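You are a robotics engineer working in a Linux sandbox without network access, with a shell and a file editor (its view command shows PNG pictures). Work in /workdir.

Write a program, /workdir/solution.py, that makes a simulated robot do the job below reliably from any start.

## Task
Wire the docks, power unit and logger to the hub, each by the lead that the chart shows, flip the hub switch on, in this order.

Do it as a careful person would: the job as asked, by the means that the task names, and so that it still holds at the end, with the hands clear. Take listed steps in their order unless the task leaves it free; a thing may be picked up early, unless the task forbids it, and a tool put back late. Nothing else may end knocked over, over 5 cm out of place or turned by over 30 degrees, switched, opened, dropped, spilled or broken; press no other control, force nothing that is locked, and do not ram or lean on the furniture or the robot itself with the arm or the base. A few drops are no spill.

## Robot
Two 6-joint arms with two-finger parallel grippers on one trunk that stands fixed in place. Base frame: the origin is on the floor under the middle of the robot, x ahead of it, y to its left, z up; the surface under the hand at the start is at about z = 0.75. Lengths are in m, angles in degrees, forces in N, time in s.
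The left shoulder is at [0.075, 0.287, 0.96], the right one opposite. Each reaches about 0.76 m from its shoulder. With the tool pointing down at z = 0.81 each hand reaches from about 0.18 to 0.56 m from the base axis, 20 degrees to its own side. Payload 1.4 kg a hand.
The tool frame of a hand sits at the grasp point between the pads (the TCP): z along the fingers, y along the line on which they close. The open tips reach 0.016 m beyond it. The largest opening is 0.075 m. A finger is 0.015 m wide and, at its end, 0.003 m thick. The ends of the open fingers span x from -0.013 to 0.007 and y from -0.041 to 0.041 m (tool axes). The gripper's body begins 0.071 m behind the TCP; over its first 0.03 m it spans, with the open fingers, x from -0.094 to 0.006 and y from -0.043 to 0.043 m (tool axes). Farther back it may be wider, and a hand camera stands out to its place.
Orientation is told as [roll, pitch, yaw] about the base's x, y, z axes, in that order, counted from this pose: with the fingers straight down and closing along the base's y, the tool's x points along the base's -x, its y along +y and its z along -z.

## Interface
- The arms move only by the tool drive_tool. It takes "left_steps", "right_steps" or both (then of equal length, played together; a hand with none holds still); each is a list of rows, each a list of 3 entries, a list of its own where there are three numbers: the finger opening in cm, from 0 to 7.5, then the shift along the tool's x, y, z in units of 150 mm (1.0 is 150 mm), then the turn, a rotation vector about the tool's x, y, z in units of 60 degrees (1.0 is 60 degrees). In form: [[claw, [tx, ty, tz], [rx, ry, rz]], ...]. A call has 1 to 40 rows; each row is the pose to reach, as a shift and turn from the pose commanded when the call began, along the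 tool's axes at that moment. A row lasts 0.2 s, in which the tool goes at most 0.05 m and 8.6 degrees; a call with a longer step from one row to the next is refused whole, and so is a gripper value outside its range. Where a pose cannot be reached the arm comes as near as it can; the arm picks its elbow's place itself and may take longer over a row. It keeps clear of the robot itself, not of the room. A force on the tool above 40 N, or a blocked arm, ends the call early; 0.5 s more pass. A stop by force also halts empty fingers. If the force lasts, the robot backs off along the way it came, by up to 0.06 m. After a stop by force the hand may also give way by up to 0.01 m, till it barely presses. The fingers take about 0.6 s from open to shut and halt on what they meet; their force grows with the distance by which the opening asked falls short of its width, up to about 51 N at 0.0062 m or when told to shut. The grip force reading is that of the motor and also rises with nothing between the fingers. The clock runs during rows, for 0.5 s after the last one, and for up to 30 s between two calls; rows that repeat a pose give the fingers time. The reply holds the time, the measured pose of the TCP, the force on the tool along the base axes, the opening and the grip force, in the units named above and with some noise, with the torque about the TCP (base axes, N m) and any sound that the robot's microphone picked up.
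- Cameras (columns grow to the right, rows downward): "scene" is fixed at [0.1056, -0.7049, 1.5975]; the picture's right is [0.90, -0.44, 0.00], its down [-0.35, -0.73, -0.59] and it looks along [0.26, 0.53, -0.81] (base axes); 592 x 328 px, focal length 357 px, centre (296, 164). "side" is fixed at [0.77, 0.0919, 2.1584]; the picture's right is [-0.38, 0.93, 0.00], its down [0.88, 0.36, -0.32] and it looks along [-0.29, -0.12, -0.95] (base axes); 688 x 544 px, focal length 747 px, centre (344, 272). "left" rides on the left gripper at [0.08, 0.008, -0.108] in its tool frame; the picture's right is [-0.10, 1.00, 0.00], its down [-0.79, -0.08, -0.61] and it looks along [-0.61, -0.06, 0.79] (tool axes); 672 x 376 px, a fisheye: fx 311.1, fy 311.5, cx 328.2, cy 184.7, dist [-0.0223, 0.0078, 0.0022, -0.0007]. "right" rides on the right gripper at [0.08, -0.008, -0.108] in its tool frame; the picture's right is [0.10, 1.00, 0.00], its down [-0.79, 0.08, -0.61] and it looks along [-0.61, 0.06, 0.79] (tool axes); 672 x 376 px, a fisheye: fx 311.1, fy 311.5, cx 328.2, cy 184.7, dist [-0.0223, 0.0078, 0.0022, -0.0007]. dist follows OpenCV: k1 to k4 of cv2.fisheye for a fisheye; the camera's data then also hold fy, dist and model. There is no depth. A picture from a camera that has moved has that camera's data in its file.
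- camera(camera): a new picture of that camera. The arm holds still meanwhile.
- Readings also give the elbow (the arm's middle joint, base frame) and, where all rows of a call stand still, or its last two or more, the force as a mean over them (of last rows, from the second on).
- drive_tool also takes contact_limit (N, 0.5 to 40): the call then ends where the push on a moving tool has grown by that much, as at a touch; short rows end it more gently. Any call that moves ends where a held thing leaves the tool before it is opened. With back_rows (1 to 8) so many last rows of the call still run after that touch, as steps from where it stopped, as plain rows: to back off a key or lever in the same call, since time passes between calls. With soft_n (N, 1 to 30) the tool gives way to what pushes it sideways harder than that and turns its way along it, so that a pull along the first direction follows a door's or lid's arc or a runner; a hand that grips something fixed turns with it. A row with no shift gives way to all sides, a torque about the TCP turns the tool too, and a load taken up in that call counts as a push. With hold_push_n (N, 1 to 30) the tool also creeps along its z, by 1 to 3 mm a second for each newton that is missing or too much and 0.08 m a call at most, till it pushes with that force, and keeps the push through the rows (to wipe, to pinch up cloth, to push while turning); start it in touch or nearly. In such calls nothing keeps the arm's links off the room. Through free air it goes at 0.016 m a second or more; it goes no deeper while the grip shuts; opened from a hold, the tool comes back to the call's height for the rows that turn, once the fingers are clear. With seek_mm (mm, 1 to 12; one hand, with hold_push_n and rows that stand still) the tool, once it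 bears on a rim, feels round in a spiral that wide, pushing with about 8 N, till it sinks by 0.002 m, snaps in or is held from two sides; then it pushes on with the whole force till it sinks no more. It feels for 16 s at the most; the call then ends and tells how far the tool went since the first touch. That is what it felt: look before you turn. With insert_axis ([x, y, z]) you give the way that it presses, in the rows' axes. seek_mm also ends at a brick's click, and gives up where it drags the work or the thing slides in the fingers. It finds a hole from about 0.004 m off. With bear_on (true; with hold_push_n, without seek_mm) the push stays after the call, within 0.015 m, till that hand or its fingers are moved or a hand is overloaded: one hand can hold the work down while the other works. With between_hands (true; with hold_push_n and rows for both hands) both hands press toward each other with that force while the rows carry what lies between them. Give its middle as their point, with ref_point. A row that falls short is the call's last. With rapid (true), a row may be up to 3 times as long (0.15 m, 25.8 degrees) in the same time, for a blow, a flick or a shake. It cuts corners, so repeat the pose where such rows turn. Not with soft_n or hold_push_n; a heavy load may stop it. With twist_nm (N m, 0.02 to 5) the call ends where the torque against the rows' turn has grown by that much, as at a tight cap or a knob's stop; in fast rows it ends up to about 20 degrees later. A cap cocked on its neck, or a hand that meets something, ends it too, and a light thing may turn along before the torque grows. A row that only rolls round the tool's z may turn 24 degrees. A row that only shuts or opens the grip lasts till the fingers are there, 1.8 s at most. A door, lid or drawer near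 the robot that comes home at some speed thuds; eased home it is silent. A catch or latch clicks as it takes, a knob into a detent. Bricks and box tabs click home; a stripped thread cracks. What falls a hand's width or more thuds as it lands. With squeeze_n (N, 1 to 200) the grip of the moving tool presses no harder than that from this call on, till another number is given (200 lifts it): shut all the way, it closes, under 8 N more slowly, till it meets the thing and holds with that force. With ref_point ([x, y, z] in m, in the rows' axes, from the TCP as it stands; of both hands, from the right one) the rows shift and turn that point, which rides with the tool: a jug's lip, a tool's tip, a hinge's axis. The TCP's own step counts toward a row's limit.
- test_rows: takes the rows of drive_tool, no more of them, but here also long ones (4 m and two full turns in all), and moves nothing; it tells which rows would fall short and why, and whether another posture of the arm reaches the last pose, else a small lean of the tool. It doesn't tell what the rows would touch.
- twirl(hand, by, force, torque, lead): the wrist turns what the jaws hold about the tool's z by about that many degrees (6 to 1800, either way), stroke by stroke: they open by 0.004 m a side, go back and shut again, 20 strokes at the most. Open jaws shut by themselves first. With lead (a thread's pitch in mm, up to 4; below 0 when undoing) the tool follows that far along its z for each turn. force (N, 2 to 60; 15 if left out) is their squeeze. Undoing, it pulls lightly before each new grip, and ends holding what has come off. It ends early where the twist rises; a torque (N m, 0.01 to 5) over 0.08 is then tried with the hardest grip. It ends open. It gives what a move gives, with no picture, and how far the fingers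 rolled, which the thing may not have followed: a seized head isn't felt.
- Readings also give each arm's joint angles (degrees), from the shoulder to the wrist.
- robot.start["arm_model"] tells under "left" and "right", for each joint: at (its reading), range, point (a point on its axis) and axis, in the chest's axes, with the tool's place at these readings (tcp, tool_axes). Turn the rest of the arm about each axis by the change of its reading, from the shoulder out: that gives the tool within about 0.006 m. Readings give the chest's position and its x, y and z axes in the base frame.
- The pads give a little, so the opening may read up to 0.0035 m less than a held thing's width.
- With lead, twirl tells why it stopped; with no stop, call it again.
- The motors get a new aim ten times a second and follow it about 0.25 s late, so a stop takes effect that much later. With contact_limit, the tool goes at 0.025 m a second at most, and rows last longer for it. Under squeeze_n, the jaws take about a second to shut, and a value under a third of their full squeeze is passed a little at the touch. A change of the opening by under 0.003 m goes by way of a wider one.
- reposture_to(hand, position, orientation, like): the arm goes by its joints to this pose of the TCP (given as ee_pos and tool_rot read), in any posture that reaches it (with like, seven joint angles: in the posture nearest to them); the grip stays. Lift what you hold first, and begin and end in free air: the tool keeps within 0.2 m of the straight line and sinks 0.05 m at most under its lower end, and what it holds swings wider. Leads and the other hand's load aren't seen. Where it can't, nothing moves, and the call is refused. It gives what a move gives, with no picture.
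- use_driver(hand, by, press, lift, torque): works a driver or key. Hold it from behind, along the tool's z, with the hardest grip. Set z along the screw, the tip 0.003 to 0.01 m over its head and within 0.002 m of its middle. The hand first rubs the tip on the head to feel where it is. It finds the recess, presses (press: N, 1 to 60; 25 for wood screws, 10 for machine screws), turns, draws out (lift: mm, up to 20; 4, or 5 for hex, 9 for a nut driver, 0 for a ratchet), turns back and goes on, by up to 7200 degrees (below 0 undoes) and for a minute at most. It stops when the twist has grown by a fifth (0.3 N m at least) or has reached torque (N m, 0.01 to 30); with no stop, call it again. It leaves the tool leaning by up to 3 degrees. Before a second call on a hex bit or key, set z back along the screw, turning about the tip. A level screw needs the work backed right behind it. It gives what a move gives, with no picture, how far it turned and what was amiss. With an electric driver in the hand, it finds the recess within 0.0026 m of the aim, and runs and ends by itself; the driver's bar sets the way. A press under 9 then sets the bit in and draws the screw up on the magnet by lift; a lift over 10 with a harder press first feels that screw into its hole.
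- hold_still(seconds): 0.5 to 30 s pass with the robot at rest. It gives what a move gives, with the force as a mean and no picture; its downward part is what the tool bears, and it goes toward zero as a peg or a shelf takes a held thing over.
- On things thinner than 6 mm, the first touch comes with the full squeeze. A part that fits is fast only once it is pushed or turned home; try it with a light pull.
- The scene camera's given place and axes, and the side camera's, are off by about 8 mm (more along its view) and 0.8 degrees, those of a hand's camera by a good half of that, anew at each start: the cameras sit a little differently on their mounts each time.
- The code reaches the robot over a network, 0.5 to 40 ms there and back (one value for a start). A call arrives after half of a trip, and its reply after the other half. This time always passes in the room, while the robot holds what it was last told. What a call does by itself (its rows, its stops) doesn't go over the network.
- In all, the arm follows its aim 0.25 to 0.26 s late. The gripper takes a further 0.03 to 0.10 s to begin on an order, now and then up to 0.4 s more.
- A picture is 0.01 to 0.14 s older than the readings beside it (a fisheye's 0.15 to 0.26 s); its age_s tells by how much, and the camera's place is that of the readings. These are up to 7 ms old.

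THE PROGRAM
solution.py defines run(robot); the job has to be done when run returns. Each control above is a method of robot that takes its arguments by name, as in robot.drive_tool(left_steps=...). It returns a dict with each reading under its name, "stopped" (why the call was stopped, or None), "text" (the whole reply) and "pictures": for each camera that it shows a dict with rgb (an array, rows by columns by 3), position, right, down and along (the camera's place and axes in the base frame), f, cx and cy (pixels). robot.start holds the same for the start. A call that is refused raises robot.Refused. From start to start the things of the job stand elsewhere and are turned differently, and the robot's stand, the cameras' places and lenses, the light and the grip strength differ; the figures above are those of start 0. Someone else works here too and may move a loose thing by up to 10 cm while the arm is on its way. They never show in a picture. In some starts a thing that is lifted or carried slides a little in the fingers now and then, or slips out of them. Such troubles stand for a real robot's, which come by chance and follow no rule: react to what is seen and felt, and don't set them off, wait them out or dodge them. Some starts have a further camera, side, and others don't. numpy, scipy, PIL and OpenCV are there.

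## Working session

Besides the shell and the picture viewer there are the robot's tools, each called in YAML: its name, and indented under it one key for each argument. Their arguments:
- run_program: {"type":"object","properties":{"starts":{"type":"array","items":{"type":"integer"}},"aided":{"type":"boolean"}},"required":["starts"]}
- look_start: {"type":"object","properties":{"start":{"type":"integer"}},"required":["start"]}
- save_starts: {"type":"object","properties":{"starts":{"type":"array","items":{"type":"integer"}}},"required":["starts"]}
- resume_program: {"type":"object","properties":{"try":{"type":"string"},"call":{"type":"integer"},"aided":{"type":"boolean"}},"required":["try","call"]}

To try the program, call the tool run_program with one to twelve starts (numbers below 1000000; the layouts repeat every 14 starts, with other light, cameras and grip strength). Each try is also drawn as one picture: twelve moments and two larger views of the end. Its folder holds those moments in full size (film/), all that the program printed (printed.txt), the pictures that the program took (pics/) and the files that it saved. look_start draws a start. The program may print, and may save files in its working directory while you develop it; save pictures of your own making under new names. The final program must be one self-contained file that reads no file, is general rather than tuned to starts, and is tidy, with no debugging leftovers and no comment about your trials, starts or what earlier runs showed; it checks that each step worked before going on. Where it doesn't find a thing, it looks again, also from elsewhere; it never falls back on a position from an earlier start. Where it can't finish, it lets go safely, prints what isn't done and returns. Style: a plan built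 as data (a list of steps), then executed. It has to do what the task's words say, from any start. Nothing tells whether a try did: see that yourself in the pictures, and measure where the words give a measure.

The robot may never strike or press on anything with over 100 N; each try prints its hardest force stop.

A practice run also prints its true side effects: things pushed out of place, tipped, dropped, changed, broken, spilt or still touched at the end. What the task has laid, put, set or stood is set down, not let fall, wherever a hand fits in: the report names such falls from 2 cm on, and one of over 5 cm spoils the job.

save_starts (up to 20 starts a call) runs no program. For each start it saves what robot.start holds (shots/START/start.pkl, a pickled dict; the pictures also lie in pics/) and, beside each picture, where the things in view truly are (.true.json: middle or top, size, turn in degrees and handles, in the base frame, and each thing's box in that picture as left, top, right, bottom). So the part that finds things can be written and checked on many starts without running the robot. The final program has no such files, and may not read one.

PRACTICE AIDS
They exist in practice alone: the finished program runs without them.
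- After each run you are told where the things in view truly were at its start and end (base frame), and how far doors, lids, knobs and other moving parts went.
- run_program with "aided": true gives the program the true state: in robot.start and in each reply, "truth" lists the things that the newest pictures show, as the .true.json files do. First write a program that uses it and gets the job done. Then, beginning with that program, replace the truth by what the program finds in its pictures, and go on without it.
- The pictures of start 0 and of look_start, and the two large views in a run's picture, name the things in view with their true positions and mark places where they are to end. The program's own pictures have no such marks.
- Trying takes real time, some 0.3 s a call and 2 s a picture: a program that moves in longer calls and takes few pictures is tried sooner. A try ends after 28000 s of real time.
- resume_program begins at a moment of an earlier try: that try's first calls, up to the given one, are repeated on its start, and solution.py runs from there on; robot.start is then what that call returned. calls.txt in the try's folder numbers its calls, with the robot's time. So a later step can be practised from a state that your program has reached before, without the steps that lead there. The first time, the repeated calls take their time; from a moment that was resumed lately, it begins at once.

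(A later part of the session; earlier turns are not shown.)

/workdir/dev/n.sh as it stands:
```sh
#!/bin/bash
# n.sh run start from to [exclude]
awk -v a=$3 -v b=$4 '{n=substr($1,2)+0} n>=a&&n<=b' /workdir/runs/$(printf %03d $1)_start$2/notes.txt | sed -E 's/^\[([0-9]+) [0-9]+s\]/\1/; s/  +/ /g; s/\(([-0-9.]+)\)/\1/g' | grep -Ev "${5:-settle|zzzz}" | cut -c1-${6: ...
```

resume_program:
  try: "runs/028_start0"
  call: 63

```text
start 0: the program ran to its end; ended at 1078 s after 919 calls; force stops 0; side effects: none; picture: runs/029_start0/film.png
truly, at the start (base frame, m): red lead middle [0.281, 0.067, 0.752]; red plug middle [0.269, -0.095, 0.754], turned 171.0 degrees; red plug middle [0.273, 0.229, 0.754], turned 2.0 degrees; yellow lead middle [0.307, -0.35, 0.752]; yellow plug middle [0.306, -0.185, 0.754], turned 1.0 degrees; yellow plug middle [0.31, -0.514, 0.754], turned -179.0 degrees; green lead middle [0.294, 0.172, 0.754]; green plug middle [0.256, 0.012, 0.755], turned 166.0 degrees; green plug middle [0.333, 0.331, 0.754], turned -14.0 degrees; blue lead middle [0.386, -0.348, 0.752]; blue plug middle [0.379, -0.184, 0.754], turned 2.0 degrees; blue plug middle [0.391, -0.512, 0.754], turned -178.0 degrees; black lead middle [0.319, 0.084, 0.753]; black plug middle [0.31, -0.081, 0.755], turned 177.0 degrees; black plug middle [0.329, 0.249, 0.755], turned -3.0 degrees; white lead middle [0.43, -0.282, 0.753]
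truly, at the end (base frame, m): red lead middle [0.281, 0.067, 0.752]; red plug middle [0.269, -0.095, 0.754], turned 171.0 degrees; red plug middle [0.273, 0.229, 0.754], turned 2.0 degrees; yellow lead middle [0.429, -0.114, 0.799]; yellow plug middle [0.488, -0.073, 0.791], turned -1.0 degrees; yellow plug middle [0.32, -0.116, 0.757], turned -38.0 degrees; green lead middle [0.294, 0.172, 0.754]; green plug middle [0.256, 0.012, 0.755], turned 166.0 degrees; green plug middle [0.333, 0.331, 0.754], turned -14.0 degrees; blue lead middle [0.369, -0.347, 0.752]; blue plug middle [0.354, -0.184, 0.754], turned -1.0 degrees; blue plug middle [0.391, -0.509, 0.754], turned -172.0 degrees; black lead middle [0.319, 0.084, 0.753]; black plug middle [0.31, -0.081, 0.755], turned 177.0 degrees; black plug middle [0.329, 0.249, 0.755], turned -3.0 degrees; white lead middle [0.43, -0.282, 0.753]
failed at 1 index 44 is out of bounds for axis 0 with size 44
seated 1 calls 982 time 1936 cpu 100 MB 345
```

```bash
cd /workdir/dev; ./n.sh 29 0 0 2000 'settle|travel' 200 | cut -c1-200 | head -120
```

```text
63 ===== 1 wire yellow
63 ----- yellow USB-A 2 False
66 search yellow [-160. 0. 0.] (52, 0.84) [(73, [-184.0, -99.0, 5.0]), (0, [-182.0, -205.0, 11.0]), (-1, [-192.0, -243.0, 10.0]), (-5, [-175.0, -160.0, 4.0])]
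69 inspect USB-A [-182.6 -96.3 5.1] yaw -0.2 dip 0.2 roll -3.0 [234, 228, 152, 207, 209, 152] [[0.79, 0.6], [0.87, 0.62]] (88, 0.87)
69 plan right 1 7.1 start 0.7 seat 1.1 twist 0 47 5 1 ('right', (-90, 3, -1.0), (45, 0, -23.0), 0.0, 2.7, 0.6)
72 pregrasp [-182.1 -94.6 5.2] yaw 0.7 dip -0.9 roll -3.2 [0.93 0.64] grip slant 90.0 [-0. -0. -1.] 31.0 roll -1.0
78 at grasp [ 0.4 1.9 -0.6]mm [ 0.1 -0.3 0.3]deg
79 gap 15.0
81 plan right 1 6.8 start 0.6 seat 1.1 twist 0 49 3 1 ('right', (0, 0, -13.0), (45, 0, -23.0), 0.0, 2.5, 0.6)
89 measure right 14.7 [ 0.8 -0.1 -0.8] [ 1. 0.9 -0. ] slant 89.0 [374, 359, 359, 225] [[0.94, 0.64], [0.69, 0.59]] [(88, 0.83), (50, 0.76)] [-0.5 0.4 0.2] [ 0.9 -0.1 0.8]
89 handover [inf 8.2 5.5 4.6 4.2 4. 5. 5.4 inf inf inf inf inf inf inf inf inf inf] 4
101 taken 8.3 [-0.6 0. -1.3]mm [ 0.8 -0.1 -0.1]deg
106 measure left 8.0 [0.5 0.1 0.2] [-0.6 -1.3 0.2] slant 44.0 [204, 188, 189, 101] [[0.63, 0.54], [0.78, 0.65]] [(58, 0.79), (108, 0.81)] [ 0.6 -0.9 0.4] [-0.2 0.5 0.6]
106 plan left 0 1.5 start 0.5 seat 1.0 twist 14 51 0 0
112 watch -5.7 twist -51
117 measure left 8.0 [-0.1 -0.4 0.3] [-0. 2.4 1.1] slant 46.0 [110, 96, 96, 69] [[0.07, 0.56], [0.61, 0.79]] [(84, 0.68), (38, 0.63)] [ 0.4 0. -0.2] [ 0.5 -0. 0.9]
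117 TRIAL USB-A tool y [ 0. 1. -0.01]
127 trial (2.2, 0, 2, 4, 1.5) [2.2 0.1 2.9] [ 1.4 -0.1 -2.5] [ 3.3 1.1 -2.4] out
143 trial (-2.2, 0, 2, 4, 1.5) [-3.2 -0.6 4.2] [-2.3 -0.7 -2.1] [-0.3 -0. -4.6] WIGGLED IN
157 trial (0, 2.2, 2, 4, 1.5) [1.4 3.2 3.6] [-1.9 -0.9 -3.2] None in
173 trial (0, -2.2, 2, 4, 1.5) [-0.8 -1.8 1.4] [-1.4 -3.2 -2. ] [-0.8 -0.1 -4.2] WIGGLED IN
179 measure left 8.0 [-0.5 0.1 1.9] [-0.9 44.4 -0.6] slant 91.0 [88, 97, 96, 86] [[0.05, 0.45], [0.71, 0.55]] [(86, 0.66), (41, 0.69)] [-0.7 -0.4 -0.6] [0.1 0.2 0.4]
191 trial (3.5, 0, 2, 4, 1.5) [ 7.1 -20. 56.3] [ 6. -19.7 53.3] [ 7.9 -17.8 53. ] out
207 trial (-3.5, 0, 2, 4, 1.5) [ 6.5 -15.1 57.7] [ 5.2 -15.7 53.7] [ 5. -14.8 53.4] out
223 trial (0, 3.5, 2, 4, 1.5) [ 7.9 -13. 57.6] [ 7. -13.4 54.1] [ 6.9 -11.4 53.3] out
239 trial (0, -3.5, 2, 4, 1.5) [ 9.1 -16.4 56.5] [ 7.9 -16.6 53.3] [ 7.9 -16.3 54.7] out
245 measure left 8.0 [-2.6 0.3 0.9] [ 1.3 -44.9 -2.7] slant 46.0 [88, 117, 114, 39] [[-0.04, 0.72], [0.47, 0.42]] [(0, 0.0), (40, 0.67)] [0. 0. 0.] [-0.3 0.3 0.4]
255 trial (2.2, 0, 2.5, 5, 3) [-3.9 3.6 -1.1] [-4.2 2.7 -3.4] None in
271 trial (-2.2, 0, 2.5, 5, 3) [-3.2 2. 0.2] [-3.8 1.3 -2.1] [ 1.1 -2.3 -2.8] out
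287 trial (0, 2.2, 2.5, 5, 3) [-0.1 2.1 2.9] [-2.5 0.7 -2.2] [ 1.6 -1.6 -3.7] out
301 trial (0, -2.2, 2.5, 5, 3) [-0.5 -1.9 3. ] [-1.1 -2.5 -1.9] [ 3.3 4.5 -2. ] out
307 measure left 8.0 [ 2.6 -0.3 -2.1] [-2. 2.4 3.3] slant 48.0 [125, 119, 115, 78] [[0.07, 0.52], [0.81, 0.72]] [(80, 0.6), (39, 0.65)] [ 0.5 -0. -0.5] [-0.1 0.4 0.3]
317 trial (3.5, 0, 2.5, 5, 3) [ 3.1 -0.9 4.1] [ 1.4 1.4 -5.2] None in
333 trial (-3.5, 0, 2.5, 5, 3) [-3.7 1.1 1.4] [-4.9 0.1 -1.7] [-1.9 -1.1 -3.3] WIGGLED IN
347 trial (0, 3.5, 2.5, 5, 3) [-0.3 5.8 1.6] [-1.6 1.6 -3.2] None in
363 trial (0, -3.5, 2.5, 5, 3) [-1. -3.9 2.1] [-0.7 -4.3 -2.7] [ 0. -0.2 -5.2] WIGGLED IN
369 measure left 8.0 [ 0.2 -0. -0.6] [ 0.1 -0.1 -0. ] slant 48.0 [113, 98, 98, 66] [[-0.07, 0.58], [0.68, 0.78]] [(87, 0.68), (40, 0.67)] [-0.3 -0.6 -0.4] [-0. 0.3 0.1]
379 press [-0.3 0.2 -6.3] False [-1.6, 2.5, 5.1]
381 home 10 [-1.9 -0.8 -9.7] False [0.6, -0.7, 10.8]
383 robot: heard: snap
383 home 14 [ -3.3 -0.1 -15.2] True [0.4, -0.8, 12.6]
392 ----- yellow USB-C yellow dock False
397 search yellow [ -97.2 -170.5 0. ] (107, 0.83) [(55, [-130.0, -160.0, 4.0]), (22, [52.0, 99.0, 14.0]), (21, [28.0, 0.0, 4.0]), (21, [-49.0, -102.0, 4.0])]
402 inspect USB-C [-131.4 -159.1 7.8] yaw 120.8 dip -1.8 roll -9.0 [176, 176, 122] [[0.65, 0.59], [0.82, 0.6]] (63, 0.84)
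402 plan right 2 15.3 start 1.7 seat 1.7 twist 0 94 18 3 ('right', (90, 1, -25.0), (-70, 0, 3.0), 0.3, 1.7, 1.2) ('left', (-70, 0, 3.0), (35, 0, -23.0), 0.0, 3.7, 1.1)
405 pregrasp [-131.3 -159.1 7.2] yaw 118.5 dip -5.3 roll -8.9 [0.56 0.51] grip slant 90.0 [ -0. 0. -25.] 28.3 roll 4.0
411 at grasp [1.1 0. 3.2]mm [-0.1 -0.2 -0.1]deg
412 gap 6.9
412 TROUBLE the fingers are 6.9 mm apart, which does not fit the plug
420 search yellow [-142.2 -165.5 0. ] (94, 0.9) [(54, [-129.0, -157.0, 4.0]), (26, [-43.0, -104.0, 34.0]), (25, [-63.0, -122.0, 4.0]), (16, [-92.0, -133.0, 4.0])]
423 inspect USB-C [-131.3 -159.7 5.1] yaw 116.7 dip -1.8 roll 2.4 [154, 151, 112] [[0.5, 0.57], [0.67, 0.53]] (53, 0.77)
423 plan right 2 16.5 start 2.2 seat 1.5 twist 0 83 16 3 ('right', (108, 1, -25.0), (-90, 0, 3.0), 0.0, 1.8, 1.3) ('left', (-90, 0, 3.0), (35, 0, -23.0), 0.0, 4.7, 1.1)
426 pregrasp [-131.3 -158.3 5.9] yaw 116.8 dip -2.7 roll -2.9 [0.48 0.52] grip slant 108.0 [ -0. 0. -25.] 27.9 roll 4.0
436 at grasp [ 0.6 -0.5 0.7]mm [-0.2 -0.1 0.2]deg
437 gap 6.9
437 TROUBLE the fingers are 6.9 mm apart, which does not fit the plug
445 search yellow [-142.5 -165.3 0. ] (87, 0.87) [(54, [-131.0, -156.0, 4.0]), (24, [-36.0, -100.0, 20.0]), (22, [54.0, -22.0, 4.0]), (22, [-18.0, -81.0, 32.0])]
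448 inspect USB-C [-131.9 -159.5 7. ] yaw 118.9 dip -1.1 roll 45.4 [151, 155, 114] [[0.42, 0.56], [0.7, 0.57]] (62, 0.83)
448 plan right 2 18.3 start 2.2 seat 3.1 twist 0 140 21 3 ('right', (90, 0, -27.0), (-115, 1, 1.0), 0.0, 2.9, 0.9) ('left', (-115, 1, 1.0), (35, 2, -23.0), 0.6, 3.5, 1.1)
451 pregrasp [-132. -158.6 7.6] yaw 119.8 dip 0.6 roll 42.8 [0.93 0.55] grip slant 90.0 [ -0. -0. -27.] 24.6 roll 38.0
460 at grasp [ 0.6 -0.8 4.5]mm [ 0. -0.1 -0.4]deg
461 gap 0.0
461 TROUBLE the fingers are 0.0 mm apart, which does not fit the plug
469 search yellow [-142.9 -165.5 0. ] (107, 0.92) [(69, [-142.0, -155.0, 5.0]), (23, [-47.0, -106.0, 4.0]), (19, [-44.0, -94.0, 34.0]), (17, [-100.0, -136.0, 4.0])]
472 inspect USB-C [-36.6 -88.2 4.1] yaw 162.4 dip -0.3 roll -0.3 [24, 43, 51] [[0.89, 0.6]] (58, 0.82)
475 search yellow [-160. -200. 0.] (124, 0.87) [(72, [-142.0, -153.0, 4.0]), (24, [-47.0, -101.0, 4.0]), (17, [7.0, -39.0, 28.0]), (9, [-70.0, -122.0, 4.0])]
478 inspect USB-C [-35.5 -96.1 4.2] yaw 151.3 dip -0.5 roll -0.6 [39, 46, 48] [[0.85, 0.51]] (63, 0.85)
481 search yellow [-160. 0. 0.] (34, 0.97) [(25, [-143.0, -157.0, 4.0])]
484 search yellow [ 30. -250. 0.] (18, 0.82) [(38, [-145.0, -153.0, 4.0]), (31, [-121.0, -161.0, 33.0]), (16, [-40.0, -43.0, 4.0]), (8, [-36.0, -113.0, 54.0])]
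487 search yellow [30. 0. 0.] (59, 0.78) [(37, [10.0, -8.0, 108.0]), (32, [-126.0, -144.0, 17.0]), (28, [-146.0, -157.0, 8.0]), (28, [12.0, -26.0, 52.0])]
490 inspect USB-C [ 27.6 -34.5 4.2] yaw 132.0 dip -0.2 roll -0.4 [-1, 49, 47] [[0.96, 0.0]] (62, 0.94)
495 inspect USB-C [ 13.5 -33.9 113.8] yaw 160.7 dip -25.8 roll 0.6 [-93, -6, -2] [[0.0, 0.0]] (24, 0.83)
498 inspect USB-C [ 10. -8.6 107.9] yaw 173.4 dip -55.8 roll -34.2 [-32, -8, 9] [[0.05, 0.49]] (27, 0.79)
501 inspect USB-C [-139.5 -153.9 7.9] yaw 114.9 dip -4.2 roll -19.4 [103, 147, 110] [[0.31, 0.53], [0.89, 0.61]] (49, 0.89)
504 search yellow [-160. 200. 0.] (25, 0.78) []
509 search yellow [ 30. 250. 0.] (46, 0.82) []
509 TROUBLE the yellow lead's USB-C plug was not found
512 STUCK the yellow plug did not get into the socket yellow dock
514 ----- yellow USB-C yellow dock True
514 unplug 2 left 0.7
526 robot: heard: pop
527 lay out [ -97.2 -170.5 0. ] [-140. -177.9 0. ] -1.2 [ 0.95 0.25 -0.17]
533 plan left 0 1.1 start 0.4 seat 0.7 twist 0 66 0 0
537 watch -5.6 twist 67
542 measure left 15.2 [-2.2 0.1 -2.4] [ 0.9 -5.8 1.2] slant 39.0 [119, 107, 107, 7] [[0.46, 0.61], [0.38, 0.6]] [(57, 0.78), (120, 0.8)] [0.1 0.3 0.3] [ 0.4 -0.2 0.2]
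546 measure left 15.2 [0.1 0. 0.6] [-0.8 1.3 -1.5] slant 40.0 [98, 83, 83, -3] [[0.58, 0.6], [0.32, 0.59]] [(55, 0.74), (117, 0.78)] [0.1 0.2 0.6] [ 0.5 -0.1 -0.1]
546 TRIAL USB-A tool y [1. 0.03 0. ]
552 trial (2.2, 0, 2, 4, 1.5) [ 2.2 -0.4 3.5] [ 2.5 0.3 -2.1] [ 1.1 -1.5 -2.6] out
566 trial (-2.2, 0, 2, 4, 1.5) [-1.8 1.8 4.3] [-2.4 -0.9 -3.3] None in
582 trial (0, 2.2, 2, 4, 1.5) [-1. 2.8 2.1] [-0.1 2.4 -1.9] [-0.3 0.4 -4.3] WIGGLED IN
596 trial (0, -2.2, 2, 4, 1.5) [-1.6 -1.6 -0.1] [-0.6 -0.5 -3.8] None in
602 measure left 15.2 [-0.4 -0. 0.5] [-0.3 -0.2 -0.1] slant 40.0 [100, 85, 85, -24] [[0.47, 0.62], [0.28, 0.57]] [(53, 0.75), (120, 0.8)] [-0.1 -0.2 0. ] [0.4 0.1 0.1]
612 trial (3.5, 0, 2, 4, 1.5) [2.6 0.7 2.6] [ 3. 0.3 -2.9] None in
628 trial (-3.5, 0, 2, 4, 1.5) [-2.9 -0.1 2.1] [-2.7 0.4 -2.5] [-1.6 -0.7 -4.4] WIGGLED IN
644 trial (0, 3.5, 2, 4, 1.5) [0.1 5.2 2.9] [ 0.2 4.3 -1.8] [-0.1 0.6 -4. ] WIGGLED IN
658 trial (0, -3.5, 2, 4, 1.5) [ 0.4 -2.8 3.9] [-0.2 -3.8 -2.8] None in
664 measure left 15.2 [ 1.8 -0.1 -1.8] [ 0.2 -2.8 -1.5] slant 38.0 [96, 84, 83, -14] [[0.57, 0.57], [0.29, 0.6]] [(53, 0.77), (116, 0.77)] [0. 0.2 0.1] [ 0.1 0.2 -0. ]
676 trial (2.2, 0, 2.5, 5, 3) [ 4.2 -2.4 7.1] [ 1.9 -0.3 -2.6] [-0.8 1.4 -5.1] WIGGLED IN
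690 trial (-2.2, 0, 2.5, 5, 3) [-2.7 0.8 0.4] [-2.4 0. -4. ] None in
704 trial (0, 2.2, 2.5, 5, 3) [-0.9 3.2 1.9] [ 0.1 2. -4.4] None in
718 trial (0, -2.2, 2.5, 5, 3) [ 0.8 -1.6 4.4] [ 0.1 -3.4 -2.9] None in
724 measure left 15.2 [-1.7 0.1 1.7] [-0.8 2.7 1.1] slant 40.0 [122, 108, 107, 53] [[0.64, 0.61], [0.53, 0.51]] [(55, 0.8), (115, 0.77)] [-0.4 0.1 -0.6] [0.1 0.1 0.2]
734 trial (3.5, 0, 2.5, 5, 3) [4.2 1.2 3. ] [ 2. 1.3 -3. ] None in
746 trial (-3.5, 0, 2.5, 5, 3) [-4. -0. 2.8] [-4.5 1.2 -3.2] None in
762 trial (0, 3.5, 2.5, 5, 3) [-0.9 3.9 0.5] [-0.9 3.8 -2.6] [ 1.7 6.6 -3.3] out
776 trial (0, -3.5, 2.5, 5, 3) [-0.6 -3.8 3.9] [-1.4 -1.8 -4.8] None in
782 measure left 15.2 [ 2.3 0.2 -1.9] [0.9 0.4 1.8] slant 41.0 [110, 97, 99, -4] [[0.67, 0.53], [0.15, 0.5]] [(52, 0.74), (111, 0.74)] [-0.5 -0. -0.3] [0.3 0.2 0.1]
790 press [-1.4 0. -5.8] False [2.4, -1.3, 4.9]
792 home 10 [-2.6 0.2 -8.9] False [-2.7, 1.6, 8.6]
794 robot: heard: snap
794 home 14 [ -3.6 1.6 -14.4] True [-0.5, 0.3, 12.1]
803 ----- yellow USB-C yellow dock False
808 search yellow [-134.1 -169.8 0. ] (77, 0.88) [(45, [-82.0, -132.0, 4.0]), (24, [48.0, -115.0, 8.0]), (19, [33.0, -123.0, 5.0]), (19, [64.0, -94.0, 4.0])]
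811 inspect USB-C [ -87.1 -127.7 12.7] yaw 71.9 dip -2.7 roll 35.5 [151, 158, 105] [[0.26, 0.53], [0.75, 0.58]] (37, 0.73)
811 plan right 2 17.0 start 3.3 seat 1.3 twist 0 49 29 3 ('right', (108, 1, -23.0), (-90, 0, 3.0), 0.4, 1.9, 1.3) ('left', (-90, 0, 3.0), (35, 0, -23.0), 0.0, 3.7, 1.1)
814 pregrasp [ -87.6 -128. 11.1] yaw 71.9 dip -2.1 roll 33.0 [0.38 0.42] grip slant 108.0 [ -0. 0. -23.] 29.3 roll -11.0
823 at grasp [ 0.5 1.5 -0.9]mm [ 0.1 -0.2 0.2]deg
824 gap 6.9
824 TROUBLE the fingers are 6.9 mm apart, which does not fit the plug
832 search yellow [ -98.9 -123.8 0. ] (101, 0.9) [(46, [-87.0, -128.0, 4.0]), (37, [-74.0, -130.0, 4.0]), (21, [37.0, -127.0, 4.0]), (16, [-36.0, -142.0, 4.0])]
```

```bash
cd /workdir/dev; cat pk.py; ./n.sh 29 0 832 2000 'settle|travel' 160 | grep -E 'inspect|pregrasp|gap|TROUBLE|plan|measure|taken' | head -30; python3 pk.py 29 0:402 0:405 0:423 0:448 0:811 0:814 0:179
```

```text
import sys,glob,cv2,numpy as np,os
# pk.py run start:n start:n ... : show images by call number
ims=[]
for a in sys.argv[2:]:
    s,n=a.split(':')
    for f in sorted(glob.glob(f'/workdir/runs/{int(sys.argv[1]):03d}_start{s}/show/{int(n):04d}_*.png')):
        im=cv2.imread(f); im=np.clip(255*(im/255.)**0.75,0,255).astype(np.uint8); cv2.putText(im,a,(2,212),0,0.45,(0,255,255),1); ims.append(im)
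W=1760; rows=[[]]
for im in ims:
    if sum(i.shape[1] for i in rows[-1])+im.shape[1]>W: rows.append([])
    rows[-1].append(im)
cv2.imwrite('/workdir/view/a.png',np.vstack([cv2.copyMakeBorder(np.hstack(r),0,2,0,W-sum(i.shape[1] for i in r),0) for r in rows]))
835 inspect USB-C [ -86.3 -128.4 9.1] yaw 70.6 dip -2.6 roll -19.2 [154, 157, 99] [[0.31, 0.52], [0.73, 0.63]] (38, 0.69)
835 plan right 2 15.6 start 0.8 seat 2.3 twist 0 103 26 3 ('right', (90, 1, -23.0), (-90, 0, 1.0), 0.0, 1.9, 0.7) ('left', (-90, 0, 1.0), (35, 0, -25.0), 0.0, 4
838 pregrasp [ -86.4 -128.6 7.5] yaw 74.1 dip 2.1 roll -19.0 [0.59 0.53] grip slant 90.0 [ -0. -0. -23.] 27.8 roll 18.0
848 gap 6.9
848 TROUBLE the fingers are 6.9 mm apart, which does not fit the plug
859 inspect USB-C [ -87.5 -130.7 5.1] yaw 75.4 dip 2.9 roll -2.6 [159, 157, 99] [[0.38, 0.57], [0.67, 0.58]] (39, 0.74)
859 plan right 2 15.8 start 1.7 seat 1.8 twist 0 82 10 3 ('right', (108, 1, -23.0), (-90, 0, 3.0), 0.4, 1.7, 1.3) ('left', (-90, 0, 3.0), (35, 0, -23.0), 0.0, 3
862 pregrasp [ -87.1 -130.3 6. ] yaw 75.8 dip 2.2 roll -4.3 [0.32 0.45] grip slant 108.0 [ -0. 0. -23.] 27.9 roll 6.0
869 gap 6.9
869 TROUBLE the fingers are 6.9 mm apart, which does not fit the plug
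880 inspect USB-C [ 25.2 -43.5 119.1] yaw 5.1 dip -40.2 roll 1.9 [-64, -90, -8] [[0.0, 0.0]] (15, 0.94)
883 inspect USB-C [ -72.2 -139.6 10.4] yaw -113.4 dip 19.8 roll 37.2 [10, 26, 15] [[0.11, 0.46], [-0.06, 0.42]] (29, 0.67)
889 inspect USB-C [-114.6 -135.1 6.3] yaw 75.6 dip 2.8 roll 25.5 [141, 144, 84] [[0.61, 0.61], [0.51, 0.55]] (51, 0.89)
889 plan left 2 18.8 start 3.4 seat 3.8 twist 0 120 36 6 ('left', (108, 1, -25.0), (-90, 2, 3.0), 0.0, 1.7, 1.3) ('right', (-90, 2, 3.0), (45, 3, -23.0), 0.0, 3
894 pregrasp [-115.1 -136.6 7.5] yaw 77.7 dip -2.0 roll 26.2 [0.39 0.42] grip slant 108.0 [ 0. 0. -25.] 28.2 roll -22.0
908 gap 6.9
908 TROUBLE the fingers are 6.9 mm apart, which does not fit the plug
919 inspect USB-C [ -3.6 -76.9 77.1] yaw -14.9 dip -41.7 roll 19.7 [-67, -6, 2] [[-0.24, 0.4]] (21, 1.0)
922 inspect USB-C [ 9.1 -59.5 95.3] yaw -27.7 dip -23.8 roll -59.4 [-72, 18, 32] [[-0.07, 0.44]] (18, 1.0)
928 inspect USB-C [-115. -137.7 7.6] yaw 78.7 dip 2.6 roll -68.9 [135, 155, 110] [[0.67, 0.62], [0.82, 0.63]] (45, 0.79)
928 plan right 1 16.6 start 4.7 seat 5.5 twist 0 155 23 1 ('right', (90, 2, 3.0), (35, 0, -25.0), 0.7, 2.3, 1.2)
931 pregrasp [-115. -138. 8.3] yaw 78.9 dip 0.5 roll -76.9 [0.7 0.61] grip slant 96.0 [1.8 4.5 2.2] 29.9 roll -12.0
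941 gap 6.9
943 plan right 1 12.8 start 0.5 seat 6.4 twist -4 166 1 1 ('right', (0, 0, -13.0), (35, 0, -25.0), 0.1, 2.4, 1.2)
951 measure right 6.9 [-0.6 -0. -0.7] [ 1.1 -2.7 0.9] slant 94.0 [145, 131, 131, 79] [[0.5, 0.62], [0.85, 0.55]] [(100, 0.77), (0, 0.0)] [-0.2 -0.2 -0. ] [0. 0.
963 taken 6.9 [-0.4 0.5 -1. ]mm [ 0. -0.2 -0.2]deg
968 measure left 6.9 [-0.2 -0.1 1.8] [ 0. -7.3 0.7] slant 28.0 [195, 181, 181, 155] [[0.64, 0.68], [0.62, 0.71]] [(0, 0.0), (107, 0.83)] [0. 0. 0.] [ 0.2 -0.1 0
```

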